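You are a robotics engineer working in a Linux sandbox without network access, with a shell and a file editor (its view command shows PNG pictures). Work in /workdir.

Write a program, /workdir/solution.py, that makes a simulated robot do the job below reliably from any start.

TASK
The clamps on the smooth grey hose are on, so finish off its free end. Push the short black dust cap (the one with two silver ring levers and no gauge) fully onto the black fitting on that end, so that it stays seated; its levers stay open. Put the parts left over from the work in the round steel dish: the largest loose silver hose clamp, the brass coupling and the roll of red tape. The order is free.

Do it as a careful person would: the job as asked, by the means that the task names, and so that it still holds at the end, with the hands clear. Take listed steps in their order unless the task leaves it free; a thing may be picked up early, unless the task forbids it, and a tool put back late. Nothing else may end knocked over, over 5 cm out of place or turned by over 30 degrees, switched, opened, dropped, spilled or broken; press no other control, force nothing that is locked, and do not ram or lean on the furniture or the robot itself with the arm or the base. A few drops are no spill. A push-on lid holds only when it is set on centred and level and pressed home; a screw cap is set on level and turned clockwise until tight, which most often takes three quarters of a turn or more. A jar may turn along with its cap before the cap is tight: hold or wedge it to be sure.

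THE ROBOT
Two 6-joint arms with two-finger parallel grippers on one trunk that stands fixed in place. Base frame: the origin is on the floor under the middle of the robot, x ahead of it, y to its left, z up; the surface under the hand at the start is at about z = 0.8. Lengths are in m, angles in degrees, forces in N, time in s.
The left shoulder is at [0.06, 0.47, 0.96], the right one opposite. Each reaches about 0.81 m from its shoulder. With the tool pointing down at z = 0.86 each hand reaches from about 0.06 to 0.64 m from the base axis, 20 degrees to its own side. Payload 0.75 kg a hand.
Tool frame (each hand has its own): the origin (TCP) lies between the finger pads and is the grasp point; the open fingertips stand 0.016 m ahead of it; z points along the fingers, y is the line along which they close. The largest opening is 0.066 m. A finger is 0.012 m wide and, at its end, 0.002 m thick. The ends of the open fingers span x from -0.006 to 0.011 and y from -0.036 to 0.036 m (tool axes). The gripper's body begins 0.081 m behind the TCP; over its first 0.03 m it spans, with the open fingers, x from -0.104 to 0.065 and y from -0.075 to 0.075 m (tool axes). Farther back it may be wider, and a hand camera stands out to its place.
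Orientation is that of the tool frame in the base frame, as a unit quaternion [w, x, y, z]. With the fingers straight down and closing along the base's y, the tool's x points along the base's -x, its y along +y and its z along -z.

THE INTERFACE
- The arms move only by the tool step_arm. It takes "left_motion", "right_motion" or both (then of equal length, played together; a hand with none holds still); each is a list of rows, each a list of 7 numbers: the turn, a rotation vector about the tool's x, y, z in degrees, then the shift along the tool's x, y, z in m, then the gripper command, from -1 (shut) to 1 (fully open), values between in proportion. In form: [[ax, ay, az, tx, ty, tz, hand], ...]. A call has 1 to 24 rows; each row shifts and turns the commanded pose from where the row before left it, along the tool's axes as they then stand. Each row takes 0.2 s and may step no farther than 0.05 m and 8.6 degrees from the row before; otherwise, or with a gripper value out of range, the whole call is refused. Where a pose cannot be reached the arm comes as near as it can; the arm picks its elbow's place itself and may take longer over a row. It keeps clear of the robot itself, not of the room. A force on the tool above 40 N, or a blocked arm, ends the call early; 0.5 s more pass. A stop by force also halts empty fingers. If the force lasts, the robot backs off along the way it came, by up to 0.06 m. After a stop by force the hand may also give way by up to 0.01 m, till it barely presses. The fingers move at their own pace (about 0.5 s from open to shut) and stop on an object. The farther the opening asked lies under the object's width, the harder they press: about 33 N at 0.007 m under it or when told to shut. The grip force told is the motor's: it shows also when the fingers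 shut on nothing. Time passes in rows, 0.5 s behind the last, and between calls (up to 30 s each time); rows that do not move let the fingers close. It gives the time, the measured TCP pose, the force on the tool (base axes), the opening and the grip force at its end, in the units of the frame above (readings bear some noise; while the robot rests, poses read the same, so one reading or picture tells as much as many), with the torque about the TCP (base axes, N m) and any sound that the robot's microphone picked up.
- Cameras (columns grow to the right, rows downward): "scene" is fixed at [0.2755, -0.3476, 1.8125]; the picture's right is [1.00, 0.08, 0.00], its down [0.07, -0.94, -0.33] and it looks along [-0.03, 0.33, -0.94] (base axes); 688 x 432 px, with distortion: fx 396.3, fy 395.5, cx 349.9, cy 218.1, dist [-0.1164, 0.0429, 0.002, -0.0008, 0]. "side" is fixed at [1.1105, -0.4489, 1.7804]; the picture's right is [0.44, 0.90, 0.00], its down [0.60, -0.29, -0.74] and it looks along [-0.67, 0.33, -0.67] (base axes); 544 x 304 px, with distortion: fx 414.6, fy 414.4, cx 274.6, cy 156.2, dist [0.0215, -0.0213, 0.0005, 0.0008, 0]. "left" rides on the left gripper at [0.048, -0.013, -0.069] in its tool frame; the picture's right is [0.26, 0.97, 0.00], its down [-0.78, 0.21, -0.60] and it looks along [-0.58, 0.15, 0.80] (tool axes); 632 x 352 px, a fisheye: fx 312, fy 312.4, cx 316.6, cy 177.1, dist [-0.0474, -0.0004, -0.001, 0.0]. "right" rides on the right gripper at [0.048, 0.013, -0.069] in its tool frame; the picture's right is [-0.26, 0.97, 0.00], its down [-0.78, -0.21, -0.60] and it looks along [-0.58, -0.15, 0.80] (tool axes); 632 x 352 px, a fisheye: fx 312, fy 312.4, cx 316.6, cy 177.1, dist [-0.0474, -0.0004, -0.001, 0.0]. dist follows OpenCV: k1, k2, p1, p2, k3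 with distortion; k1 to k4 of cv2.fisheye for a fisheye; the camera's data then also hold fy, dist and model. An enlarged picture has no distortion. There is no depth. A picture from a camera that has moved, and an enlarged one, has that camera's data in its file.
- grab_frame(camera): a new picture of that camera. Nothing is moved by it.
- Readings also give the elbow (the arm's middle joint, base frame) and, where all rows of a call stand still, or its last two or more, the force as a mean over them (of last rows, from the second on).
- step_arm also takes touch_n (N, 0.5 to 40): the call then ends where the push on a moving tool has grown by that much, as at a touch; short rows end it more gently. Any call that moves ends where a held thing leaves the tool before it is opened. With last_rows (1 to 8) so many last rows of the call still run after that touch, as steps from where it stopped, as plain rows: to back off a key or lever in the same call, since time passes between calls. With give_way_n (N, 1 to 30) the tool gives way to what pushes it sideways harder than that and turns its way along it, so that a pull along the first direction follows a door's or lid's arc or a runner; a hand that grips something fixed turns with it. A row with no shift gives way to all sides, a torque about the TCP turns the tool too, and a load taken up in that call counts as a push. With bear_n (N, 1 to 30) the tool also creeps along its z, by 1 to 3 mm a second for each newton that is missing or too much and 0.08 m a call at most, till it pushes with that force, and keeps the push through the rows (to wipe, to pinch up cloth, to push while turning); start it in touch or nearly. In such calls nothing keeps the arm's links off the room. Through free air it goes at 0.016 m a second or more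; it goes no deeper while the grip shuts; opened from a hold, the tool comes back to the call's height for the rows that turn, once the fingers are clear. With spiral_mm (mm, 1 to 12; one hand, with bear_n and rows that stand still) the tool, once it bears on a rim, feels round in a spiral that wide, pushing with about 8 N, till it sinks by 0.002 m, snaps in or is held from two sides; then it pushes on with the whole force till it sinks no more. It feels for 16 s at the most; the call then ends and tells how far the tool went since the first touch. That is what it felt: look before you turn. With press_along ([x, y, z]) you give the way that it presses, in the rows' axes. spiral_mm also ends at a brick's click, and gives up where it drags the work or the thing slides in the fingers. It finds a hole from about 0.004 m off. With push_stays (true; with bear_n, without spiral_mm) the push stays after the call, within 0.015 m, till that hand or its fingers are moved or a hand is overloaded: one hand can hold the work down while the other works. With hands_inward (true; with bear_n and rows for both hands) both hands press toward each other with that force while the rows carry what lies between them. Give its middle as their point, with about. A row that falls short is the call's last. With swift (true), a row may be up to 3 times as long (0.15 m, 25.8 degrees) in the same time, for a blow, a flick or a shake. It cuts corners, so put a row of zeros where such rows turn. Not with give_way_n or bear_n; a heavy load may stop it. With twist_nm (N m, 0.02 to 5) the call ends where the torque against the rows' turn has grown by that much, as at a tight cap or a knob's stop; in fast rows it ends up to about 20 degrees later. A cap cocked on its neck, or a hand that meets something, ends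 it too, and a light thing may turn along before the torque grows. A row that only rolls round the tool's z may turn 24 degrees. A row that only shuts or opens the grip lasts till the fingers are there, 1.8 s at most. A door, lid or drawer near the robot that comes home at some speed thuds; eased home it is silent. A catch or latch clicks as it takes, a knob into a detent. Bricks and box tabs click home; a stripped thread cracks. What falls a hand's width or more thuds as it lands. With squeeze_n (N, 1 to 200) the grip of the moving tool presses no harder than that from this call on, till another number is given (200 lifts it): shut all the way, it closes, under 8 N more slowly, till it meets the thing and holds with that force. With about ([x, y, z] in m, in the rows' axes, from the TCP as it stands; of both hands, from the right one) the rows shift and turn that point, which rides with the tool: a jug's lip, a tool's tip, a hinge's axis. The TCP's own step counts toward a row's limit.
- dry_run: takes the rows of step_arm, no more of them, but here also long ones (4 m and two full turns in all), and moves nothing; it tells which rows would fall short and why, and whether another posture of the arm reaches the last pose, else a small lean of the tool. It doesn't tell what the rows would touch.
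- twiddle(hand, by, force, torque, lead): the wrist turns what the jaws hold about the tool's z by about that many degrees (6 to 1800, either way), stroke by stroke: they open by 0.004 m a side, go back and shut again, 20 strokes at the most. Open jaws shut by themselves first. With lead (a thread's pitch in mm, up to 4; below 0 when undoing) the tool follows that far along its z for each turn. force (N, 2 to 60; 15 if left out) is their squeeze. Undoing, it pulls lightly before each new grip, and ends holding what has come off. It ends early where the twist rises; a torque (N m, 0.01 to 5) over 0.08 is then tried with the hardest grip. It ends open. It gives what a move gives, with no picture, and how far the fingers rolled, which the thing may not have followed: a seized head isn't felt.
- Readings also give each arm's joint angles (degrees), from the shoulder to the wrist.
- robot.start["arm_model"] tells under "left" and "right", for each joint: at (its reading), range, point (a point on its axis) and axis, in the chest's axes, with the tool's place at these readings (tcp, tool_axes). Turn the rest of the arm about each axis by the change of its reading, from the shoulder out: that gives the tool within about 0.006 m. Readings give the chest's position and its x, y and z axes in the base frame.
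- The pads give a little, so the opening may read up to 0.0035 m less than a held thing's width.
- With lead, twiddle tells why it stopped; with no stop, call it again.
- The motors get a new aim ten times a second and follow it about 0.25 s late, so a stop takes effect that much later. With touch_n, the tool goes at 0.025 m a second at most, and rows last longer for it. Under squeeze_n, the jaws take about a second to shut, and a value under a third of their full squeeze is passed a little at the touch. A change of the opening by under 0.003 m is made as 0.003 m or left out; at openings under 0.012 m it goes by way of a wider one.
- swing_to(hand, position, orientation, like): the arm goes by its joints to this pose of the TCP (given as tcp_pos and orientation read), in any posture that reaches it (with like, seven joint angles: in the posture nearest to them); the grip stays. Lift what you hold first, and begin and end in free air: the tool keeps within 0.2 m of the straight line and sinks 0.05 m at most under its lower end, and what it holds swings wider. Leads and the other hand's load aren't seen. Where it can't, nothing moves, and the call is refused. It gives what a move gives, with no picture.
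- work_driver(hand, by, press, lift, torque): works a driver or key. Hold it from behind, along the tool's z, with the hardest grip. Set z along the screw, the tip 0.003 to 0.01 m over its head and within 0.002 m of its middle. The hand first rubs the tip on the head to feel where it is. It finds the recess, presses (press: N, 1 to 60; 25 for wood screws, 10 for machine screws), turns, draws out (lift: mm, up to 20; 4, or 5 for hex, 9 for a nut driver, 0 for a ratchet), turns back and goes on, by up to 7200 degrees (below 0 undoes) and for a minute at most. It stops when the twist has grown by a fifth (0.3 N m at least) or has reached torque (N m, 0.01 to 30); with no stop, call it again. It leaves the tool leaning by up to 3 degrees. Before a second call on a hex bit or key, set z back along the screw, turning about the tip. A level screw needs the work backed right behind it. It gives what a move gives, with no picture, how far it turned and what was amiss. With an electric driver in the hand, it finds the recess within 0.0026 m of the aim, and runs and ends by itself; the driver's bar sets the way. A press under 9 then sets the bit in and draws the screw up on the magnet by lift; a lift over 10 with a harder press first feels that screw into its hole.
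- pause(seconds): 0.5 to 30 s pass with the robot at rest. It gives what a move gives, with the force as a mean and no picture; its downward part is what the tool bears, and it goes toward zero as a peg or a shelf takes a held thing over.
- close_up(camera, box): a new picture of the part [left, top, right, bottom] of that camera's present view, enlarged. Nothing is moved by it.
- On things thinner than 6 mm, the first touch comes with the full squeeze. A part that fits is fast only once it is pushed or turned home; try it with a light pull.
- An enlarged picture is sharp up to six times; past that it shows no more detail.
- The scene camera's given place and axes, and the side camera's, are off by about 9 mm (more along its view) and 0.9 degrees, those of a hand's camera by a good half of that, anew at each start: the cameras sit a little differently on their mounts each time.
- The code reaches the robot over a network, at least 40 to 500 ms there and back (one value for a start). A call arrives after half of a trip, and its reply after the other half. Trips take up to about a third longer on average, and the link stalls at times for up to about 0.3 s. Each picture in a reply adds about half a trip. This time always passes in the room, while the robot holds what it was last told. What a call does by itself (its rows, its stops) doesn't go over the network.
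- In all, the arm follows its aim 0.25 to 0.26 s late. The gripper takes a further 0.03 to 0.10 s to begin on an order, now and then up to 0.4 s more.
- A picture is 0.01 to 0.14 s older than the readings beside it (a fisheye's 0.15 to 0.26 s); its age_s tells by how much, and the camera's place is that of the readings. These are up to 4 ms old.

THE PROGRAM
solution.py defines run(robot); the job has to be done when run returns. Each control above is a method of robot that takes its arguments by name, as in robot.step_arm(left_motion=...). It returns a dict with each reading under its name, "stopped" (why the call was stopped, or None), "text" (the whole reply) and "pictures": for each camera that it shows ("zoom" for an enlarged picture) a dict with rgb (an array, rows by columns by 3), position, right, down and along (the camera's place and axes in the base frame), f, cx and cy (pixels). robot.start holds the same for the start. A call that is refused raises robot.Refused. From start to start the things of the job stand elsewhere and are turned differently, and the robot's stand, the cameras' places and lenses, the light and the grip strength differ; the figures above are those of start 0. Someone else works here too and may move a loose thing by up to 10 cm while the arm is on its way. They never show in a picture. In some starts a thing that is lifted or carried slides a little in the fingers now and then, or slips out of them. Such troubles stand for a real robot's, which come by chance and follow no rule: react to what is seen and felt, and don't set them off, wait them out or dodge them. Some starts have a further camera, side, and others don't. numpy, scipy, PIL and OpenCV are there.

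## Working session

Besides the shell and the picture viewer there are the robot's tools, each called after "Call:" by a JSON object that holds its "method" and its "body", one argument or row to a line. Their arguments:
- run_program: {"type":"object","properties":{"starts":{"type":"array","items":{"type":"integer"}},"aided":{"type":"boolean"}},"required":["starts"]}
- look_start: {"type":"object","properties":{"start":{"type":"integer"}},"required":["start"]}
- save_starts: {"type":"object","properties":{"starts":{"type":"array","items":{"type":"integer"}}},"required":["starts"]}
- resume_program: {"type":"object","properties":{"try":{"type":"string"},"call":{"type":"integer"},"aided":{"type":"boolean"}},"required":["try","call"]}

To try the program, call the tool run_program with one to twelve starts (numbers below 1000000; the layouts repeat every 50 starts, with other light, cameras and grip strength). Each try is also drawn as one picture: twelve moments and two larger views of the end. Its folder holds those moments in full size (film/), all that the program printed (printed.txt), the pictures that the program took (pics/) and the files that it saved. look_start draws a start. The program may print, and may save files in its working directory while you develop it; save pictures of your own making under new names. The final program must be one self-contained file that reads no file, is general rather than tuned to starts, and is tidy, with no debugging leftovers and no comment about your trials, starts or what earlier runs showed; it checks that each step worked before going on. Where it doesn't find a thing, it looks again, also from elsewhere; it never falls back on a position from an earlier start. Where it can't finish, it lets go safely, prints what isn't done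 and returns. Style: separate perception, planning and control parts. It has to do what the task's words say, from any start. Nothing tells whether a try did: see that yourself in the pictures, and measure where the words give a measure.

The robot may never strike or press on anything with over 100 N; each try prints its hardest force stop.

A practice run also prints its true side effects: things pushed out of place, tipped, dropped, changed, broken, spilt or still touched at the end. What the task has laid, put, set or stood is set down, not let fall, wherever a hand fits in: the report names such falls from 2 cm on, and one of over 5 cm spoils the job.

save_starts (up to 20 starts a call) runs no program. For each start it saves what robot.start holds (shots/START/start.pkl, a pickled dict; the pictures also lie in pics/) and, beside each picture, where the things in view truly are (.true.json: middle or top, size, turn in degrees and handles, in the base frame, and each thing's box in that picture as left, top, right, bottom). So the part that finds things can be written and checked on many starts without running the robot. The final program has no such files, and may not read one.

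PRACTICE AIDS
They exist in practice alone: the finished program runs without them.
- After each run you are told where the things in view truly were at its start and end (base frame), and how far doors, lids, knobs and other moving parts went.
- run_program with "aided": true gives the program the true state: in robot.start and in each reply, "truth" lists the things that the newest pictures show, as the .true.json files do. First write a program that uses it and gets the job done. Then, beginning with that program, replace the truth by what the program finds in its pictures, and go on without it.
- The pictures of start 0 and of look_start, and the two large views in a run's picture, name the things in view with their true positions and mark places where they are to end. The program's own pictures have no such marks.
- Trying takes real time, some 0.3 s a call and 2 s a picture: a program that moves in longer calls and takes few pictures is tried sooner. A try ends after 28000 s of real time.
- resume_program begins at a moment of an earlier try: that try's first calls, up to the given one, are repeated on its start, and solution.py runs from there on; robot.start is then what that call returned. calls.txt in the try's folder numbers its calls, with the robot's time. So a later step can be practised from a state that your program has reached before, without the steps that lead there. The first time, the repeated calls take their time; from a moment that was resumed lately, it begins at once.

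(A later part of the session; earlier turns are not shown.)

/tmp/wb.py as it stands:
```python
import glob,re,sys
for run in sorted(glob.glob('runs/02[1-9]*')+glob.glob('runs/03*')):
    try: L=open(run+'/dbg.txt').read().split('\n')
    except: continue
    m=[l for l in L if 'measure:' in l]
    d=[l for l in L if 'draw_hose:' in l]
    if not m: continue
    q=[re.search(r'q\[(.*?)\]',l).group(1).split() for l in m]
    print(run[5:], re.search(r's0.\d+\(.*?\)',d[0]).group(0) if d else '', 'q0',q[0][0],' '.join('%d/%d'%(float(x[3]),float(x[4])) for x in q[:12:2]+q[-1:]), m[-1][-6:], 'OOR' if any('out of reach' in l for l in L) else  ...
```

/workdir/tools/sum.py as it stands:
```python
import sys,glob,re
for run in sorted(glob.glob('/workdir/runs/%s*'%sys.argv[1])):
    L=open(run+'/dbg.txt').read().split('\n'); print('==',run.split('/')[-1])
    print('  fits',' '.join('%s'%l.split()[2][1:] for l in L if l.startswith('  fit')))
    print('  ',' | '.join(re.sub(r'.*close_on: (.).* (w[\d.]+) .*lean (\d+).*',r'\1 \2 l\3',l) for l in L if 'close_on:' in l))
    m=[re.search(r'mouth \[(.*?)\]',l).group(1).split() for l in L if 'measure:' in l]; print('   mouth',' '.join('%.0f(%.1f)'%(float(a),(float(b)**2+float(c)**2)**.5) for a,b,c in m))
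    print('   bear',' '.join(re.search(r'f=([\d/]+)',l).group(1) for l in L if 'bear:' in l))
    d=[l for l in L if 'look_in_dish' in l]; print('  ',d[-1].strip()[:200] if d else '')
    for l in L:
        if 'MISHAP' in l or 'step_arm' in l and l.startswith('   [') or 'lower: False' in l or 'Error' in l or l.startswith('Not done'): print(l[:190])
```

Call:
{"method": "run_program", "body": {
  "starts": [50,52,55,61,63,64,66,67,81]
}}

```text
start 50: the program ran to its end; ended at 365 s after 243 calls; force stops 0; side effects: none; picture: runs/031_start50/film.png
truly, at the start (base frame, m): wide hose clamp middle [0.384, 0.067, 0.805], turned 178.0 degrees; steel parts dish middle [0.299, 0.204, 0.821], turned 78.0 degrees; cam adapter middle [0.478, -0.331, 0.817], turned -132.0 degrees; brass coupling middle [0.259, -0.003, 0.814], turned -8.0 degrees; insulating tape middle [0.259, -0.183, 0.809], turned 72.0 degrees; dust cap second cam lever middle [0.341, -0.104, 0.818], turned to 125.0 degrees (shut 0.0, open 125.0); dust cap middle [0.369, -0.07, 0.818], turned 90.0 degrees; wide clamp screw middle [0.363, 0.056, 0.805], turned to -0.0 degrees (shut 0.0, open 720.0); dust cap first cam lever middle [0.341, -0.036, 0.818], turned to 125.0 degrees (shut 0.0, open 125.0); rear clamp screw middle [0.484, -0.359, 0.827], turned to 0.0 degrees (shut 0.0, open 1980.0); nut driver middle [0.528, -0.028, 0.816], turned 94.0 degrees; gauge coupler first cam lever middle [0.509, 0.191, 0.818], turned to 0.0 degrees (shut 0.0, open 125.0); test valve lever middle [0.516, 0.265, 0.845], turned to 0.0 degrees (shut 0.0, open 90.0); gauge coupler middle [0.532, 0.24, 0.827], turned -177.0 degrees; gauge coupler second cam lever middle [0.56, 0.193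, 0.818], turned to 0.0 degrees (shut 0.0, open 125.0); outlet hose middle [0.608, -0.318, 0.847]
truly, at the end (base frame, m): wide hose clamp middle [0.283, 0.176, 0.819], turned -109.0 degrees; steel parts dish middle [0.298, 0.204, 0.821], turned 77.0 degrees; cam adapter middle [0.479, -0.335, 0.817], turned -131.0 degrees; brass coupling middle [0.33, 0.193, 0.828], turned 74.0 degrees; insulating tape middle [0.285, 0.232, 0.823], turned 102.0 degrees; dust cap first cam lever middle [0.456, -0.355, 0.823], turned to 125.0 degrees (shut 0.0, open 125.0); rear clamp screw middle [0.485, -0.364, 0.828], turned to 0.0 degrees (shut 0.0, open 1980.0); dust cap middle [0.457, -0.311, 0.821], turned -131.0 degrees; battery plug middle [0.585, 0.537, 0.893], turned 90.0 degrees; pump rocker switch middle [0.581, 0.594, 0.869], turned to -12.0 degrees (shut -12.0, open 12.0); dust cap second cam lever middle [0.501, -0.303, 0.819], turned to 125.0 degrees (shut 0.0, open 125.0); battery isolator knob middle [0.58, 0.661, 0.877], turned to 0.0 degrees (shut 0.0, open 90.0); test valve lever middle [0.516, 0.265, 0.845], turned to 0.0 degrees (shut 0.0, open 90.0); battery lead middle [0.644, 0.643, 0.987]; worn rubber gasket middle [0.605, 0.45, 0.802], turned 90.0 degrees; wide clamp screw middle [0.288, 0.153, 0.819], turned to 0.0 degrees (shut 0.0, open 720.0)
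truly, parts that move: dust cap second cam lever turns from 0 (shut) to 125 (open) degrees: 125 at the start, 125 to 125 on the way, 125 at the end; wide clamp screw turns from 0 (shut) to 720 (open) degrees: -0 at the start, -0 to -0 on the way, 0 at the end; dust cap first cam lever turns from 0 (shut) to 125 (open) degrees: 125 at the start, 125 to 125 on the way, 125 at the end; rear clamp screw turns from 0 (shut) to 1980 (open) degrees: 0 at the start, 0 to 0 on the way, 0 at the end; gauge coupler first cam lever turns from 0 (shut) to 125 (open) degrees: 0 at the start, 0 to 0 on the way, 0 at the end; test valve lever turns from 0 (shut) to 90 (open) degrees: 0 at the start, 0 to 0 on the way, 0 at the end; gauge coupler second cam lever turns from 0 (shut) to 125 (open) degrees: 0 at the start, 0 to 0 on the way, 0 at the end; pump rocker switch turns from -12 (shut) to 12 (open) degrees: -12 at the start, -12 to -12 on the way, -12 at the end

start 52: the program ran to its end; ended at 410 s after 231 calls; force stops 0; side effects: none; picture: runs/031_start52/film.png
truly, at the start (base frame, m): wide hose clamp middle [0.42, 0.059, 0.805], turned -136.0 degrees; steel parts dish middle [0.372, 0.243, 0.821], turned 2.0 degrees; cam adapter middle [0.478, -0.281, 0.817], turned -132.0 degrees; brass coupling middle [0.286, 0.053, 0.814], turned -165.0 degrees; insulating tape middle [0.266, -0.196, 0.809], turned 14.0 degrees; dust cap second cam lever middle [0.341, -0.054, 0.818], turned to 125.0 degrees (shut 0.0, open 125.0); dust cap middle [0.369, -0.02, 0.818], turned 90.0 degrees; dust cap first cam lever middle [0.341, 0.014, 0.818], turned to 125.0 degrees (shut 0.0, open 125.0); wide clamp screw middle [0.414, 0.036, 0.805], turned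 to -0.0 degrees (shut 0.0, open 720.0); gauge coupler first cam lever middle [0.509, 0.241, 0.818], turned to 0.0 degrees (shut 0.0, open 125.0); nut driver middle [0.528, 0.022, 0.816], turned 94.0 degrees; test valve lever middle [0.516, 0.315, 0.845], turned to 0.0 degrees (shut 0.0, open 90.0); gauge coupler middle [0.532, 0.29, 0.827], turned -177.0 degrees; gauge coupler second cam lever middle [0.56, 0.243, 0.818], turned to 0.0 degrees (shut 0.0, open 125.0); pump outlet clamp screw middle [0.634, -0.156, 0.855], turned to 630.0 degrees (shut 0.0, open 720.0); outlet hose middle [0.608, -0.268, 0.847]
truly, at the end (base frame, m): wide hose clamp middle [0.351, 0.214, 0.819], turned -114.0 degrees; steel parts dish middle [0.372, 0.243, 0.821], turned 2.0 degrees; cam adapter middle [0.478, -0.286, 0.817], turned -131.0 degrees; brass coupling middle [0.4, 0.229, 0.828], turned -112.0 degrees; insulating tape middle [0.357, 0.27, 0.823], turned 13.0 degrees; dust cap first cam lever middle [0.456, -0.305, 0.827], turned to 125.0 degrees (shut 0.0, open 125.0); rear clamp screw middle [0.485, -0.314, 0.828], turned to 0.0 degrees (shut 0.0, open 1980.0); battery plug middle [0.585, 0.587, 0.893], turned 90.0 degrees; test valve lever middle [0.516, 0.315, 0.845], turned to 0.0 degrees (shut 0.0, open 90.0); dust cap middle [0.457, -0.261, 0.821], turned -131.0 degrees; pump rocker switch middle [0.581, 0.644, 0.869], turned to -12.0 degrees (shut -12.0, open 12.0); wide clamp screw middle [0.354, 0.19, 0.819], turned to 0.0 degrees (shut 0.0, open 720.0); gauge coupler middle [0.532, 0.29, 0.827], turned -177.0 degrees; dust cap second cam lever middle [0.5, -0.254, 0.815], turned to 125.0 degrees (shut 0.0, open 125.0); gauge coupler first cam lever middle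 [0.509, 0.241, 0.818], turned to 0.0 degrees (shut 0.0, open 125.0); battery lead middle [0.644, 0.693, 0.987]
truly, parts that move: dust cap second cam lever turns from 0 (shut) to 125 (open) degrees: 125 at the start, 125 to 125 on the way, 125 at the end; dust cap first cam lever turns from 0 (shut) to 125 (open) degrees: 125 at the start, 125 to 125 on the way, 125 at the end; wide clamp screw turns from 0 (shut) to 720 (open) degrees: -0 at the start, -0 to -0 on the way, 0 at the end; gauge coupler first cam lever turns from 0 (shut) to 125 (open) degrees: 0 at the start, 0 to 0 on the way, 0 at the end; test valve lever turns from 0 (shut) to 90 (open) degrees: 0 at the start, 0 to 0 on the way, 0 at the end; gauge coupler second cam lever turns from 0 (shut) to 125 (open) degrees: 0 at the start, 0 to 0 on the way, 0 at the end; pump outlet clamp screw turns from 0 (shut) to 720 (open) degrees: 630 at the start, 630 to 630 on the way, 630 at the end; pump rocker switch turns from -12 (shut) to 12 (open) degrees: -12 at the start, -12 to -12 on the way, -12 at the end

start 55: the program ran to its end; ended at 380 s after 239 calls; force stops 0; side effects: none; picture: runs/031_start55/film.png
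truly, at the start (base frame, m): wide hose clamp middle [0.449, 0.082, 0.805], turned 137.0 degrees; steel parts dish middle [0.399, 0.228, 0.821], turned -169.0 degrees; cam adapter middle [0.478, -0.281, 0.817], turned -132.0 degrees; brass coupling middle [0.275, 0.071, 0.814], turned -108.0 degrees; insulating tape middle [0.309, -0.151, 0.809], turned -164.0 degrees; dust cap second cam lever middle [0.341, -0.054, 0.818], turned to 125.0 degrees (shut 0.0, open 125.0); dust cap middle [0.369, -0.02, 0.818], turned 90.0 degrees; dust cap first cam lever middle [0.341, 0.014, 0.818], turned to 125.0 degrees (shut 0.0, open 125.0); nut driver middle [0.528, 0.022, 0.816], turned 94.0 degrees; rear clamp screw middle [0.484, -0.309, 0.827], turned to 0.0 degrees (shut 0.0, open 1980.0); gauge coupler first cam lever middle [0.509, 0.241, 0.818], turned to 0.0 degrees (shut 0.0, open 125.0); test valve lever middle [0.516, 0.315, 0.845], turned to 0.0 degrees (shut 0.0, open 90.0); gauge coupler middle [0.532, 0.29, 0.827], turned -177.0 degrees; gauge coupler second cam lever middle [0.56, 0.243, 0.818], turned to 0.0 degrees (shut 0.0, open 125.0); outlet hose middle [0.608, -0.268, 0.847]
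truly, at the end (base frame, m): wide hose clamp middle [0.373, 0.204, 0.819], turned -115.0 degrees; steel parts dish middle [0.399, 0.228, 0.821], turned -169.0 degrees; cam adapter middle [0.479, -0.287, 0.817], turned -130.0 degrees; brass coupling middle [0.421, 0.216, 0.828], turned -110.0 degrees; insulating tape middle [0.376, 0.251, 0.83], turned -178.0 degrees; dust cap first cam lever middle [0.456, -0.307, 0.825], turned to 125.0 degrees (shut 0.0, open 125.0); battery plug middle [0.585, 0.587, 0.893], turned 90.0 degrees; test valve lever middle [0.516, 0.315, 0.845], turned to 0.0 degrees (shut 0.0, open 90.0); dust cap middle [0.457, -0.262, 0.821], turned -130.0 degrees; pump rocker switch middle [0.581, 0.644, 0.869], turned to -12.0 degrees (shut -12.0, open 12.0); gauge coupler middle [0.532, 0.29, 0.827], turned -177.0 degrees; dust cap second cam lever middle [0.501, -0.255, 0.817], turned to 125.0 degrees (shut 0.0, open 125.0); battery isolator knob middle [0.58, 0.711, 0.877], turned to 0.0 degrees (shut 0.0, open 90.0); worn rubber gasket middle [0.605, 0.5, 0.802], turned 90.0 degrees; wide clamp screw middle [0.376, 0.18, 0.819], turned to 0.0 degrees (shut 0.0, open 720.0); gauge coupler first cam lever middle [0.509, 0.241, 0.818], turned to 0.0 degrees (shut 0.0, open 125.0)
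truly, parts that move: dust cap second cam lever turns from 0 (shut) to 125 (open) degrees: 125 at the start, 125 to 125 on the way, 125 at the end; dust cap first cam lever turns from 0 (shut) to 125 (open) degrees: 125 at the start, 125 to 125 on the way, 125 at the end; rear clamp screw turns from 0 (shut) to 1980 (open) degrees: 0 at the start, 0 to 0.1 on the way, 0.1 at the end; gauge coupler first cam lever turns from 0 (shut) to 125 (open) degrees: 0 at the start, 0 to 0 on the way, 0 at the end; test valve lever turns from 0 (shut) to 90 (open) degrees: 0 at the start, 0 to 0 on the way, 0 at the end; gauge coupler second cam lever turns from 0 (shut) to 125 (open) degrees: 0 at the start, 0 to 0 on the way, 0 at the end; pump rocker switch turns from -12 (shut) to 12 (open) degrees: -12 at the start, -12 to -12 on the way, -12 at the end; battery isolator knob turns from 0 (shut) to 90 (open) degrees: 0 at the start, 0 to 0 on the way, 0 at the end
While dealing with the red tape: the left hand lost sight of the red tape.

start 61: the program ran to its end; ended at 345 s after 238 calls; force stops 1, the hardest at 40 N; side effects: none; picture: runs/031_start61/film.png
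truly, at the start (base frame, m): wide hose clamp middle [0.445, 0.048, 0.805], turned -14.0 degrees; steel parts dish middle [0.399, 0.182, 0.821], turned 79.0 degrees; cam adapter middle [0.528, -0.281, 0.817], turned -132.0 degrees; brass coupling middle [0.311, 0.054, 0.814], turned -144.0 degrees; insulating tape middle [0.37, -0.156, 0.809], turned 23.0 degrees; dust cap second cam lever middle [0.391, -0.054, 0.818], turned to 125.0 degrees (shut 0.0, open 125.0); dust cap first cam lever middle [0.391, 0.014, 0.818], turned to 125.0 degrees (shut 0.0, open 125.0); dust cap middle [0.419, -0.02, 0.818], turned 90.0 degrees; wide clamp screw middle [0.468, 0.055, 0.805], turned to -0.0 degrees (shut 0.0, open 720.0); nut driver middle [0.578, 0.022, 0.816], turned 94.0 degrees; gauge coupler first cam lever middle [0.559, 0.241, 0.818], turned to 0.0 degrees (shut 0.0, open 125.0); rear clamp screw middle [0.534, -0.309, 0.827], turned to 0.0 degrees (shut 0.0, open 1980.0); test valve lever middle [0.566, 0.315, 0.845], turned to 0.0 degrees (shut 0.0, open 90.0); gauge coupler middle [0.582, 0.29, 0.827], turned -177.0 degrees; gauge coupler second cam lever middle [0.61, 0.243, 0.818], turned to 0.0 degrees (shut 0.0, open 125.0); outlet hose middle [0.658, -0.268, 0.847]
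truly, at the end (base frame, m): wide hose clamp middle [0.421, 0.233, 0.819], turned 150.0 degrees; steel parts dish middle [0.443, 0.26, 0.821], turned 81.0 degrees; cam adapter middle [0.526, -0.288, 0.817], turned -129.0 degrees; brass coupling middle [0.469, 0.252, 0.828], turned -109.0 degrees; insulating tape middle [0.429, 0.287, 0.823], turned 168.0 degrees; dust cap first cam lever middle [0.504, -0.308, 0.826], turned to 125.0 degrees (shut 0.0, open 125.0); wide clamp screw middle [0.397, 0.233, 0.819], turned to -0.0 degrees (shut 0.0, open 720.0); rear clamp screw middle [0.534, -0.316, 0.829], turned to 0.0 degrees (shut 0.0, open 1980.0); battery plug middle [0.635, 0.587, 0.893], turned 90.0 degrees; test valve lever middle [0.566, 0.315, 0.845], turned to 0.0 degrees (shut 0.0, open 90.0); dust cap middle [0.504, -0.264, 0.821], turned -129.0 degrees; pump rocker switch middle [0.631, 0.644, 0.869], turned to -12.0 degrees (shut -12.0, open 12.0); gauge needle middle [0.583, 0.269, 0.855], turned to 0.0 degrees (shut 0.0, open 270.0); dust cap second cam lever middle [0.547, -0.252, 0.816], turned to 115.3 degrees (shut 0.0, open 125.0); gauge coupler middle [0.582, 0.29, 0.827], turned -177.0 degrees; battery isolator knob middle [0.629, 0.711, 0.877], turned to 0.0 degrees (shut 0.0, open 90.0)
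truly, parts that move: dust cap second cam lever turns from 0 (shut) to 125 (open) degrees: 125 at the start, 115.3 to 125 on the way, 115.3 at the end; dust cap first cam lever turns from 0 (shut) to 125 (open) degrees: 125 at the start, 125 to 125 on the way, 125 at the end; wide clamp screw turns from 0 (shut) to 720 (open) degrees: -0 at the start, -0 to -0 on the way, -0 at the end; gauge coupler first cam lever turns from 0 (shut) to 125 (open) degrees: 0 at the start, 0 to 0 on the way, 0 at the end; rear clamp screw turns from 0 (shut) to 1980 (open) degrees: 0 at the start, 0 to 0 on the way, 0 at the end; test valve lever turns from 0 (shut) to 90 (open) degrees: 0 at the start, 0 to 0 on the way, 0 at the end; gauge coupler second cam lever turns from 0 (shut) to 125 (open) degrees: 0 at the start, 0 to 0 on the way, 0 at the end; pump rocker switch turns from -12 (shut) to 12 (open) degrees: -12 at the start, -12 to -12 on the way, -12 at the end

start 63: the program ran to its end; ended at 355 s after 208 calls; force stops 0; side effects: none; picture: runs/031_start63/film.png
truly, at the start (base frame, m): wide hose clamp middle [0.392, 0.049, 0.805], turned 58.0 degrees; steel parts dish middle [0.351, 0.251, 0.821], turned -95.0 degrees; cam adapter middle [0.478, -0.281, 0.817], turned -132.0 degrees; brass coupling middle [0.309, 0.081, 0.814], turned -47.0 degrees; insulating tape middle [0.266, -0.069, 0.809], turned -116.0 degrees; dust cap second cam lever middle [0.341, -0.054, 0.818], turned to 125.0 degrees (shut 0.0, open 125.0); dust cap middle [0.369, -0.02, 0.818], turned 90.0 degrees; wide clamp screw middle [0.393, 0.073, 0.805], turned to -0.0 degrees (shut 0.0, open 720.0); dust cap first cam lever middle [0.341, 0.014, 0.818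], turned to 125.0 degrees (shut 0.0, open 125.0); nut driver middle [0.528, 0.022, 0.816], turned 94.0 degrees; gauge coupler first cam lever middle [0.509, 0.241, 0.818], turned to 0.0 degrees (shut 0.0, open 125.0); test valve lever middle [0.516, 0.315, 0.845], turned to 0.0 degrees (shut 0.0, open 90.0); rear clamp screw middle [0.484, -0.309, 0.827], turned to 0.0 degrees (shut 0.0, open 1980.0); gauge coupler middle [0.532, 0.29, 0.827], turned -177.0 degrees; gauge coupler second cam lever middle [0.56, 0.243, 0.818], turned to 0.0 degrees (shut 0.0, open 125.0); outlet hose middle [0.608, -0.268, 0.847]
truly, at the end (base frame, m): wide hose clamp middle [0.342, 0.23, 0.819], turned -142.0 degrees; steel parts dish middle [0.351, 0.255, 0.821], turned -95.0 degrees; cam adapter middle [0.481, -0.289, 0.818], turned -130.0 degrees; brass coupling middle [0.39, 0.256, 0.828], turned 74.0 degrees; insulating tape middle [0.343, 0.285, 0.823], turned -97.0 degrees; dust cap first cam lever middle [0.46, -0.309, 0.834], turned to 125.0 degrees (shut 0.0, open 125.0); battery plug middle [0.585, 0.587, 0.893], turned 90.0 degrees; rear clamp screw middle [0.488, -0.318, 0.826], turned to 0.0 degrees (shut 0.0, open 1980.0); test valve lever middle [0.516, 0.315, 0.845], turned to 0.0 degrees (shut 0.0, open 90.0); wide clamp screw middle [0.333, 0.208, 0.819], turned to 0.0 degrees (shut 0.0, open 720.0); dust cap middle [0.459, -0.265, 0.824], turned -128.0 degrees; pump rocker switch middle [0.581, 0.644, 0.869], turned to -12.0 degrees (shut -12.0, open 12.0); gauge coupler middle [0.532, 0.29, 0.827], turned -177.0 degrees; worn rubber gasket middle [0.605, 0.5, 0.802], turned 90.0 degrees; dust cap second cam lever middle [0.501, -0.257, 0.811], turned to 125.0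 degrees (shut 0.0, open 125.0); battery isolator knob middle [0.58, 0.711, 0.877], turned to 0.0 degrees (shut 0.0, open 90.0)
truly, parts that move: dust cap second cam lever turns from 0 (shut) to 125 (open) degrees: 125 at the start, 125 to 125 on the way, 125 at the end; wide clamp screw turns from 0 (shut) to 720 (open) degrees: -0 at the start, -0 to -0 on the way, 0 at the end; dust cap first cam lever turns from 0 (shut) to 125 (open) degrees: 125 at the start, 125 to 125 on the way, 125 at the end; gauge coupler first cam lever turns from 0 (shut) to 125 (open) degrees: 0 at the start, 0 to 0 on the way, 0 at the end; test valve lever turns from 0 (shut) to 90 (open) degrees: 0 at the start, 0 to 0 on the way, 0 at the end; rear clamp screw turns from 0 (shut) to 1980 (open) degrees: 0 at the start, 0 to 0 on the way, 0 at the end; gauge coupler second cam lever turns from 0 (shut) to 125 (open) degrees: 0 at the start, 0 to 0 on the way, 0 at the end; pump rocker switch turns from -12 (shut) to 12 (open) degrees: -12 at the start, -12 to -12 on the way, -12 at the end

start 64: the program ran to its end; ended at 476 s after 244 calls; force stops 0; side effects: none; picture: runs/031_start64/film.png
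truly, at the start (base frame, m): wide hose clamp middle [0.423, -0.001, 0.805], turned 137.0 degrees; steel parts dish middle [0.347, 0.223, 0.821], turned -66.0 degrees; cam adapter middle [0.478, -0.331, 0.817], turned -132.0 degrees; brass coupling middle [0.307, 0.03, 0.814], turned -68.0 degrees; insulating tape middle [0.277, -0.223, 0.809], turned 78.0 degrees; dust cap first cam lever middle [0.341, -0.036, 0.818], turned to 125.0 degrees (shut 0.0, open 125.0); wide clamp screw middle [0.4, 0.004, 0.805], turned to -0.0 degrees (shut 0.0, open 720.0); dust cap second cam lever middle [0.341, -0.104, 0.818], turned to 125.0 degrees (shut 0.0, open 125.0); dust cap middle [0.369, -0.07, 0.818], turned 90.0 degrees; gauge coupler first cam lever middle [0.509, 0.191, 0.818], turned to 0.0 degrees (shut 0.0, open 125.0); nut driver middle [0.528, -0.028, 0.816], turned 94.0 degrees; test valve lever middle [0.516, 0.265, 0.845], turned to 0.0 degrees (shut 0.0, open 90.0); gauge coupler middle [0.532, 0.24, 0.827], turned -177.0 degrees; gauge coupler second cam lever middle [0.56, 0.193, 0.818], turned to 0.0 degrees (shut 0.0, open 125.0); rear clamp screw middle [0.484, -0.359, 0.827], turned to 0.0 degrees (shut 0.0, open 1980.0); outlet hose middle [0.608, -0.318, 0.847]
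truly, at the end (base frame, m): wide hose clamp middle [0.34, 0.192, 0.819], turned 100.0 degrees; steel parts dish middle [0.344, 0.226, 0.821], turned -63.0 degrees; cam adapter middle [0.479, -0.336, 0.817], turned -131.0 degrees; brass coupling middle [0.375, 0.226, 0.828], turned -96.0 degrees; insulating tape middle [0.322, 0.247, 0.823], turned 170.0 degrees; dust cap first cam lever middle [0.456, -0.355, 0.822], turned to 125.0 degrees (shut 0.0, open 125.0); rear clamp screw middle [0.486, -0.364, 0.828], turned to 1.3 degrees (shut 0.0, open 1980.0); dust cap middle [0.457, -0.311, 0.821], turned -131.0 degrees; battery plug middle [0.585, 0.537, 0.893], turned 90.0 degrees; pump rocker switch middle [0.581, 0.594, 0.869], turned to -12.0 degrees (shut -12.0, open 12.0); dust cap second cam lever middle [0.501, -0.303, 0.819], turned to 125.0 degrees (shut 0.0, open 125.0); wide clamp screw middle [0.324, 0.21, 0.819], turned to 0.0 degrees (shut 0.0, open 720.0); battery isolator knob middle [0.58, 0.661, 0.877], turned to 0.0 degrees (shut 0.0, open 90.0); test valve lever middle [0.516, 0.265, 0.845], turned to 0.0 degrees (shut 0.0, open 90.0); battery lead middle [0.644, 0.643, 0.987]; worn rubber gasket middle [0.605, 0.45, 0.802], turned 90.0 degrees
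truly, parts that move: dust cap first cam lever turns from 0 (shut) to 125 (open) degrees: 125 at the start, 125 to 125 on the way, 125 at the end; wide clamp screw turns from 0 (shut) to 720 (open) degrees: -0 at the start, -0 to -0 on the way, 0 at the end; dust cap second cam lever turns from 0 (shut) to 125 (open) degrees: 125 at the start, 125 to 125 on the way, 125 at the end; gauge coupler first cam lever turns from 0 (shut) to 125 (open) degrees: 0 at the start, 0 to 0 on the way, 0 at the end; test valve lever turns from 0 (shut) to 90 (open) degrees: 0 at the start, 0 to 0 on the way, 0 at the end; gauge coupler second cam lever turns from 0 (shut) to 125 (open) degrees: 0 at the start, 0 to 0 on the way, 0 at the end; rear clamp screw turns from 0 (shut) to 1980 (open) degrees: 0 at the start, 0 to 1.3 on the way, 1.3 at the end; pump rocker switch turns from -12 (shut) to 12 (open) degrees: -12 at the start, -12 to -12 on the way, -12 at the end
While dealing with the brass coupling: the left hand lost sight of the brass coupling.

start 66: the program ran to its end; ended at 318 s after 205 calls; force stops 0; side effects: none; picture: runs/031_start66/film.png
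truly, at the start (base frame, m): wide hose clamp middle [0.447, 0.07, 0.805], turned -83.0 degrees; steel parts dish middle [0.394, 0.303, 0.821], turned -22.0 degrees; cam adapter middle [0.478, -0.281, 0.817], turned -132.0 degrees; brass coupling middle [0.32, 0.115, 0.814], turned 25.0 degrees; insulating tape middle [0.296, -0.113, 0.809], turned 14.0 degrees; dust cap second cam lever middle [0.341, -0.054, 0.818], turned to 125.0 degrees (shut 0.0, open 125.0); dust cap middle [0.369, -0.02, 0.818], turned 90.0 degrees; dust cap first cam lever middle [0.341, 0.014, 0.818], turned to 125.0 degrees (shut 0.0, open 125.0); rear clamp screw middle [0.484, -0.309, 0.827], turned to 0.0 degrees (shut 0.0, open 1980.0); nut driver middle [0.528, 0.022, 0.816], turned 94.0 degrees; gauge coupler first cam lever middle [0.509, 0.241, 0.818], turned to 0.0 degrees (shut 0.0, open 125.0); outlet hose middle [0.608, -0.268, 0.847]; test valve lever middle [0.516, 0.315, 0.845], turned to 0.0 degrees (shut 0.0, open 90.0); gauge coupler middle [0.532, 0.29, 0.827], turned -177.0 degrees; gauge coupler second cam lever middle [0.56, 0.243, 0.818], turned to 0.0 degrees (shut 0.0, open 125.0); timber offcut middle [0.64, -0.264, 0.818], turned 90.0 degrees
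truly, at the end (base frame, m): wide hose clamp middle [0.385, 0.278, 0.819], turned 3.0 degrees; steel parts dish middle [0.394, 0.303, 0.821], turned -22.0 degrees; cam adapter middle [0.478, -0.285, 0.817], turned -131.0 degrees; brass coupling middle [0.432, 0.296, 0.828], turned 78.0 degrees; insulating tape middle [0.387, 0.33, 0.823], turned 44.0 degrees; wide clamp screw middle [0.405, 0.291, 0.819], turned to 0.0 degrees (shut 0.0, open 720.0); dust cap first cam lever middle [0.455, -0.304, 0.825], turned to 125.0 degrees (shut 0.0, open 125.0); battery plug middle [0.585, 0.587, 0.893], turned 90.0 degrees; rear clamp screw middle [0.485, -0.313, 0.828], turned to 1.7 degrees (shut 0.0, open 1980.0); test valve lever middle [0.516, 0.315, 0.845], turned to 0.0 degrees (shut 0.0, open 90.0); dust cap middle [0.456, -0.26, 0.821], turned -131.0 degrees; pump rocker switch middle [0.581, 0.644, 0.869], turned to -12.0 degrees (shut -12.0, open 12.0); gauge coupler middle [0.532, 0.29, 0.827], turned -177.0 degrees; worn rubber gasket middle [0.605, 0.5, 0.802], turned 90.0 degrees; battery isolator knob middle [0.58, 0.711, 0.877], turned to 0.0 degrees (shut 0.0, open 90.0); dust cap second cam lever middle [0.5, -0.253, 0.817], turned to 125.0 degrees (shut 0.0, open 125.0)
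truly, parts that move: dust cap second cam lever turns from 0 (shut) to 125 (open) degrees: 125 at the start, 125 to 125 on the way, 125 at the end; dust cap first cam lever turns from 0 (shut) to 125 (open) degrees: 125 at the start, 125 to 125 on the way, 125 at the end; rear clamp screw turns from 0 (shut) to 1980 (open) degrees: 0 at the start, 0 to 1.7 on the way, 1.7 at the end; gauge coupler first cam lever turns from 0 (shut) to 125 (open) degrees: 0 at the start, 0 to 0 on the way, 0 at the end; test valve lever turns from 0 (shut) to 90 (open) degrees: 0 at the start, 0 to 0 on the way, 0 at the end; gauge coupler second cam lever turns from 0 (shut) to 125 (open) degrees: 0 at the start, 0 to 0 on the way, 0 at the end; pump rocker switch turns from -12 (shut) to 12 (open) degrees: -12 at the start, -12 to -12 on the way, -12 at the end; battery isolator knob turns from 0 (shut) to 90 (open) degrees: 0 at the start, 0 to 0 on the way, 0 at the end

start 67: the program ran to its end; ended at 696 s after 394 calls; force stops 0; side effects: none; picture: runs/031_start67/film.png
truly, at the start (base frame, m): wide hose clamp middle [0.418, 0.057, 0.805], turned 11.0 degrees; steel parts dish middle [0.381, 0.239, 0.821], turned 93.0 degrees; cam adapter middle [0.528, -0.281, 0.817], turned -132.0 degrees; brass coupling middle [0.33, 0.002, 0.814], turned -134.0 degrees; insulating tape middle [0.35, -0.198, 0.809], turned -152.0 degrees; dust cap second cam lever middle [0.391, -0.054, 0.818], turned to 125.0 degrees (shut 0.0, open 125.0); dust cap first cam lever middle [0.391, 0.014, 0.818], turned to 125.0 degrees (shut 0.0, open 125.0); dust cap middle [0.419, -0.02, 0.818], turned 90.0 degrees; wide clamp screw middle [0.436, 0.073, 0.805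], turned to -0.0 degrees (shut 0.0, open 720.0); outlet hose middle [0.658, -0.268, 0.847]; timber offcut middle [0.69, -0.264, 0.818], turned 90.0 degrees; nut driver middle [0.578, 0.022, 0.816], turned 94.0 degrees; gauge coupler first cam lever middle [0.559, 0.241, 0.818], turned to 0.0 degrees (shut 0.0, open 125.0); test valve lever middle [0.566, 0.315, 0.845], turned to 0.0 degrees (shut 0.0, open 90.0)
truly, at the end (base frame, m): wide hose clamp middle [0.369, 0.217, 0.819], turned 26.0 degrees; steel parts dish middle [0.379, 0.244, 0.821], turned 92.0 degrees; cam adapter middle [0.532, -0.301, 0.817], turned -126.0 degrees; brass coupling middle [0.413, 0.251, 0.828], turned -116.0 degrees; insulating tape middle [0.359, 0.267, 0.823], turned -123.0 degrees; dust cap first cam lever middle [0.511, -0.322, 0.824], turned to 125.0 degrees (shut 0.0, open 125.0); wide clamp screw middle [0.382, 0.237, 0.819], turned to 0.0 degrees (shut 0.0, open 720.0); dust cap middle [0.508, -0.278, 0.82], turned -126.0 degrees; test valve lever middle [0.566, 0.315, 0.845], turned to 0.0 degrees (shut 0.0, open 90.0); battery plug middle [0.635, 0.587, 0.893], turned 90.0 degrees; pump rocker switch middle [0.631, 0.644, 0.869], turned to -12.0 degrees (shut -12.0, open 12.0); dust cap second cam lever middle [0.551, -0.267, 0.817], turned to 125.0 degrees (shut 0.0, open 125.0); gauge coupler middle [0.582, 0.29, 0.827], turned -177.0 degrees; gauge coupler first cam lever middle [0.559, 0.241, 0.818], turned to 0.0 degrees (shut 0.0, open 125.0); battery isolator knob middle [0.629, 0.711, 0.877], turned to 0.0 degrees (shut 0.0, open 90.0); worn rubber gasket middle [0.655, 0.5, 0.802], turned 90.0 degrees
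truly, parts that move: dust cap second cam lever turns from 0 (shut) to 125 (open) degrees: 125 at the start, 125 to 125 on the way, 125 at the end; dust cap first cam lever turns from 0 (shut) to 125 (open) degrees: 125 at the start, 125 to 125 on the way, 125 at the end; wide clamp screw turns from 0 (shut) to 720 (open) degrees: -0 at the start, -0 to -0 on the way, 0 at the end; gauge coupler first cam lever turns from 0 (shut) to 125 (open) degrees: 0 at the start, 0 to 0 on the way, 0 at the end; test valve lever turns from 0 (shut) to 90 (open) degrees: 0 at the start, 0 to 0 on the way, 0 at the end; pump rocker switch turns from -12 (shut) to 12 (open) degrees: -12 at the start, -12 to -12 on the way, -12 at the end; battery isolator knob turns from 0 (shut) to 90 (open) degrees: 0 at the start, 0 to 0 on the way, 0 at the end; rear clamp screw turns from 0 (shut) to 1980 (open) degrees: 0 at the start, 0 to 0.1 on the way, 0.1 at the end
While dealing with the dust cap: the right hand missed the hose fitting.
While dealing with the dust cap: the right hand missed the hose fitting.

start 81: the program ran to its end; ended at 874 s after 561 calls; force stops 4, the hardest at 40 N; side effects: none; picture: runs/031_start81/film.png
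truly, at the start (base frame, m): wide hose clamp middle [0.439, 0.056, 0.805], turned 138.0 degrees; steel parts dish middle [0.409, 0.194, 0.821], turned 81.0 degrees; cam adapter middle [0.528, -0.331, 0.817], turned -132.0 degrees; brass coupling middle [0.319, -0.034, 0.814], turned 46.0 degrees; insulating tape middle [0.345, -0.153, 0.809], turned 136.0 degrees; dust cap second cam lever middle [0.391, -0.104, 0.818], turned to 125.0 degrees (shut 0.0, open 125.0); dust cap middle [0.419, -0.07, 0.818], turned 90.0 degrees; dust cap first cam lever middle [0.391, -0.036, 0.818], turned to 125.0 degrees (shut 0.0, open 125.0); wide clamp screw middle [0.416, 0.06, 0.805], turned to -0.0 degrees (shut 0.0, open 720.0); outlet hose middle [0.658, -0.318, 0.847]; nut driver middle [0.578, -0.028, 0.816], turned 94.0 degrees; gauge coupler first cam lever middle [0.559, 0.191, 0.818], turned to 0.0 degrees (shut 0.0, open 125.0); test valve lever middle [0.566, 0.265, 0.845], turned to 0.0 degrees (shut 0.0, open 90.0); timber offcut middle [0.69, -0.314, 0.818], turned 90.0 degrees; gauge coupler middle [0.582, 0.24, 0.827], turned -177.0 degrees; gauge coupler second cam lever middle [0.61, 0.193, 0.818], turned to 0.0 degrees (shut 0.0, open 125.0)
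truly, at the end (base frame, m): wide hose clamp middle [0.395, 0.171, 0.819], turned -97.0 degrees; steel parts dish middle [0.404, 0.202, 0.821], turned 82.0 degrees; cam adapter middle [0.531, -0.341, 0.817], turned -129.0 degrees; brass coupling middle [0.441, 0.213, 0.828], turned 89.0 degrees; insulating tape middle [0.388, 0.227, 0.823], turned 161.0 degrees; test valve lever middle [0.566, 0.265, 0.845], turned to 0.0 degrees (shut 0.0, open 90.0); wide clamp screw middle [0.405, 0.149, 0.819], turned to 0.0 degrees (shut 0.0, open 720.0); gauge coupler middle [0.582, 0.24, 0.827], turned -177.0 degrees; outlet hose middle [0.661, -0.321, 0.848]
truly, parts that move: dust cap second cam lever turns from 0 (shut) to 125 (open) degrees: 125 at the start, 125 to 125 on the way, 125 at the end; dust cap first cam lever turns from 0 (shut) to 125 (open) degrees: 125 at the start, 125 to 125 on the way, 125 at the end; wide clamp screw turns from 0 (shut) to 720 (open) degrees: -0 at the start, -0 to -0 on the way, 0 at the end; gauge coupler first cam lever turns from 0 (shut) to 125 (open) degrees: 0 at the start, 0 to 0 on the way, 0 at the end; test valve lever turns from 0 (shut) to 90 (open) degrees: 0 at the start, 0 to 0 on the way, 0 at the end; gauge coupler second cam lever turns from 0 (shut) to 125 (open) degrees: 0 at the start, 0 to 0 on the way, 0 at the end; rear clamp screw turns from 0 (shut) to 1980 (open) degrees: 0 at the start, 0 to 0.9 on the way, 0.9 at the end; gauge needle turns from 0 (shut) to 270 (open) degrees: 0 at the start, 0 to 0 on the way, 0 at the end
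While dealing with the dust cap: the cap did not go home.
While dealing with the dust cap: stopped in row 6 (left hand): the force on the tool passed its limit at 40 N (the readings are from after the stop); the comman
While dealing with the dust cap: the right hand missed the hose fitting.
While dealing with the dust cap: the dust cap is not where it was seen.
While dealing with the dust cap: the dust cap is not where it was seen.
While dealing with the dust cap: the dust cap is not where it was seen.
Not done: the dust cap is not seated on the fitting.
```

```bash
cd /workdir; python3 tools/sum.py 031 | grep -v '^  fits' | grep -v look_in_dish | cut -c1-330; python3 /tmp/wb.py | grep ^031
```

```text
== 031_start50
   L w51.2 l3 | L w41.3 l2 | R w13.0 l3 | L w12.7 l10 | R w35.9 l19 | R w22.1 l12
   mouth 46(21.2) 29(3.6) 22(0.5) 14(1.7) 9(0.8) 5(2.0) 4(0.5) -1(0.4) -4(0.4) -11(0.6) -16(0.7) -21(0.6)
   bear 8/8 14/14 19/19 0/0
   [219] step_arm  ['heard: snap']
== 031_start52
   L w51.2 l2 | L w42.6 l1 | R w13.2 l3 | L w13.5 l1 | R w36.0 l15 | R w22.4 l12
   mouth 42(10.5) 29(3.3) 21(0.9) 15(1.3) 11(1.5) 6(0.8) 4(0.9) -2(1.0) -4(1.7) -12(1.2) -16(0.8) -17(1.1)
   bear 8/8 14/14 19/19 0/0
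     [105] lower: False(0.342 0.255 0.834 y120 p-0)[ 3.6 -2.3  9.6]
   [207] step_arm  ['heard: snap']
== 031_start55
   L w51.0 l1 | L w41.4 l3 | R w12.9 l1 | L w13.7 l2 | R w36.1 l17 | R w22.1 l13
   mouth 45(16.8) 26(3.7) 20(1.5) 15(1.3) 8(2.5) 6(1.1) 4(0.5) -2(0.5) -3(1.2) -11(1.5) -17(0.8) -19(1.0)
   bear 8/8 14/14 19/19 0/0
   MISHAP in close_on the left hand lost sight of the red tape
     [119] lower: False(0.364 0.249 0.834 y119 p-0)[ 3.2 -3.4 11.2]
   [216] step_arm  ['heard: snap']
== 031_start61
   L w51.3 l1 | L w50.0 l8 | R w13.8 l4 | L w13.5 l1 | R w36.7 l19 | R w24.0 l13
   mouth 45(13.9) 27(2.0) 21(1.6) 15(0.2) 10(0.2) 5(0.7) 4(0.8) -1(1.7) -4(1.4) -12(1.0) -16(1.4) -21(0.6)
   bear 8/8 14/14 19/15 0/0
   [210] step_arm stopped in row 5 (right hand): the force on the tool passed its limit at 40 N (the reading []
   [214] step_arm  ['heard: snap']
== 031_start63
   L w28.4 l1 | L w42.4 l4 | L w12.7 l10 | R w36.0 l17 | R w22.3 l14
   mouth 46(24.9) 29(2.8) 21(1.9) 16(0.6) 9(1.6) 6(1.4) 3(0.7) -1(0.9) -5(1.6) -12(0.6) -15(0.4) -18(0.4)
   bear 8/8 14/14 19/19 0/0
   [182] step_arm  ['heard: snap']
== 031_start64
   L w51.1 l2 | L w41.3 l15 | R w13.4 l4 | L w13.5 l2 | R w36.0 l20 | R w22.4 l14
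   mouth 49(4.2) 28(7.4) 21(1.4) 15(0.9) 10(1.3) 5(0.9) 4(0.9) -1(0.9) -5(0.4) -11(0.9) -17(0.7) -20(1.1)
   bear 8/8 14/14 19/19 0/0
   MISHAP in close_on the left hand lost sight of the brass coupling
   [218] step_arm  ['heard: snap']
== 031_start66
   L w51.1 l2 | L w43.2 l12 | L w14.4 l27 | R w36.0 l17 | R w22.7 l14
   mouth 37(32.1) 32(6.7) 21(6.7) 16(1.0) 7(2.5) 8(0.2) 3(0.6) -1(2.0) -5(0.2) -11(0.9) -17(1.0) -18(1.1)
   bear 8/8 14/14 0/0
   [182] step_arm  ['heard: snap']
== 031_start67
   L w28.1 l6 | L w43.2 l3 | R w12.9 l2 | L w13.8 l3 | R w36.0 l21 | R w22.3 l17
   mouth 54(5.9) 28(5.1) 20(1.1) 16(1.8) 12(0.7) 6(1.7) 4(1.3) 3(1.0) 3(1.0) 3(1.0) 2(0.2) 39(7.2) 27(2.1) 22(1.2) 14(2.7) 10(0.4) 6(0.1) 3(0.4) -1(0.6) -4(1.1) -10(2.5) -18(0.4) -21(0.5)
   bear 8/8 14/14 19/16 0/0
   MISHAP in close_on the right hand missed the hose fitting
   MISHAP in close_on the right hand missed the hose fitting
   [367] step_arm  ['heard: snap']
== 031_start81
   L w51.0 l16 | L w42.7 l7 | R w13.4 l9 | L w13.6 l4 | R w36.1 l16 | R w22.2 l11 | R w22.0 l12
   mouth 51(15.3) 25(1.8) 25(3.3) 15(1.2) 9(1.1) 7(1.3) 3(1.8) 1(1.1) 1(1.9) -7(0.4) -11(0.3) -17(0.4) -21(0.2) 41(2.3) 26(6.6) 22(4.2) 16(2.7) 15(2.8) 14(2.7) 13(2.6) 13(2.9) 12(1.9) 12(0.7) 12(0.6) 42(9.4) 30(2.6) 23(4.1) 21(4.9) 21(4.9) 21(4.9) 20(5.1) 20(5.3) 20(5.4) 20(5.3) 40(1.3) 28(5.8) 22(6.7) 21(6.3) 21(6.3) 21(6.6) 21
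   bear 8/8 14/14 16/19 20/19 23/19 26/20 29/20 30/20 30/20 31/21 0/0
   [252] step_arm stopped in row 5 (left hand): the force on the tool passed its limit at 40 N (the readings []
   [253] step_arm stopped in row 8 (right hand): the force on the tool passed its limit at 40 N (the reading []
   [258] step_arm stopped in row 4 (left hand): the force on the tool passed its limit at 40 N (the readings []
   [279] step_arm  ['left hand out of reach, approached as far as the arm can: row 2 (row 2: joint 2 at its end (1 is at the shoulder); short by 0.004 m and 0.0 degrees)']
   [281] step_arm  ['left hand out of reach, approached as far as the arm can: row 2 (row 2: joint 2 at its end (1 is at the shoulder); short by 0.004 m and 0.0 degrees)']
   [283] step_arm  ['left hand out of reach, approached as far as the arm can: row 1 (row 1: joint 2 at its end (1 is at the shoulder); short by 0.003 m and 0.0 degrees)']
   [291] step_arm  ['left hand out of reach, approached as far as the arm can: row 1 (row 1: joint 2 at its end (1 is at the shoulder); short by 0.006 m and 0.0 degrees)']
   [310] step_arm  ['left hand out of reach, approached as far as the arm can: row 2 (row 2: joint 2 at its end (1 is at the shoulder); short by 0.004 m and 0.0 degrees)']
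   [313] step_arm  ['left hand out of reach, approached as far as the arm can: row 1 (row 1: joint 2 at its end (1 is at the shoulder); short by 0.004 m and 0.0 degrees)']
   [315] step_arm  ['left hand out of reach, approached as far as the arm can: row 1 (row 1: joint 2 at its end (1 is at the shoulder); short by 0.004 m and 0.0 degrees)']
   [317] step_arm  ['left hand out of reach, approached as far as the arm can: row 1 (row 1: joint 2 at its end (1 is at the shoulder); short by 0.006 m and 0.0 degrees)']
   [341] step_arm  ['left hand out of reach, approached as far as the arm can: row 2 (row 2: joint 2 at its end (1 is at the shoulder); short by 0.005 m and 0.0 degrees)']
   [344] step_arm  ['left hand out of reach, approached as far as the arm can: row 1 (row 1: joint 2 at its end (1 is at the shoulder); short by 0.004 m and 0.0 degrees)']
   [346] step_arm  ['left hand out of reach, approached as far as the arm can: row 1 (row 1: joint 2 at its end (1 is at the shoulder); short by 0.005 m and 0.0 degrees)']
   [348] step_arm  ['left hand out of reach, approached as far as the arm can: row 1 (row 1: joint 2 at its end (1 is at the shoulder); short by 0.006 m and 0.0 degrees)']
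   [352] step_arm  ['left hand out of reach, approached as far as the arm can: row 2 (row 2: joint 2 at its end (1 is at the shoulder); short by 0.003 m and 0.0 degrees)']
   [372] step_arm  ["right hand out of reach, approached as far as the arm can: row 1 (row 1: the arm can't take that pose from this posture; short by 0.0 m and 4.0 degree"]
   [418] step_arm stopped in row 6 (left hand): the force on the tool passed its limit at 40 N (the readings []
   MISHAP in insert stopped in row 6 (left hand): the force on the tool passed its limit at 40 N (the readings are from after the stop); the commanded pose is now the mea
   MISHAP in close_on the right hand missed the hose fitting
   MISHAP in spot the dust cap is not where it was seen
   MISHAP in spot the dust cap is not where it was seen
   MISHAP in spot the dust cap is not where it was seen
Not done: the dust cap is not seated on the fitting.
031_start50 s0.492(0.462 -0.170 0.872 y108 p21) q0 51. -68/-19 -68/-21 -69/-22 -71/-22 -73/-21 -80/-20 -82/-20 s0.569 
031_start52 s0.495(0.463 -0.163 0.876 y110 p22) q0 51. -64/-19 -50/-23 -51/-22 -54/-21 -56/-20 -61/-19 -63/-18 s0.558 
031_start55 s0.496(0.463 -0.164 0.871 y110 p19) q0 52. -52/-20 -58/-21 -62/-21 -62/-20 -65/-19 -72/-18 -75/-18 s0.565 
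031_start61 s0.563(0.517 -0.134 0.878 y111 p24) q0 46. -80/-19 -69/-21 -73/-21 -75/-20 -79/-20 -85/-19 -89/-19 s0.572 
031_start63 s0.498(0.468 -0.167 0.874 y110 p22) q0 52. -64/-17 -76/-21 -79/-20 -81/-20 -85/-20 -90/-19 -94/-19 s0.570 
031_start64 s0.487(0.452 -0.177 0.870 y113 p17) q0 55. -26/-21 -54/-18 -57/-17 -58/-17 -64/-16 -71/-15 -74/-14 s0.570 
031_start66 s0.501(0.468 -0.163 0.875 y109 p24) q0 51. -83/-18 -80/-18 -81/-17 -82/-17 -86/-16 -93/-16 -96/-16 s0.561 
031_start67 s0.549(0.502 -0.136 0.867 y113 p16) q0 47. -41/-27 -61/-19 -66/-19 -69/-18 -72/-18 -86/-17 -84/-19 s0.572 
031_start81 s0.527(0.486 -0.151 0.864 y113 p12) q0 49. -38/-31 -48/-32 -48/-30 -50/-28 -50/-28 -53/-26 -57/-25 s0.580 OOR
```

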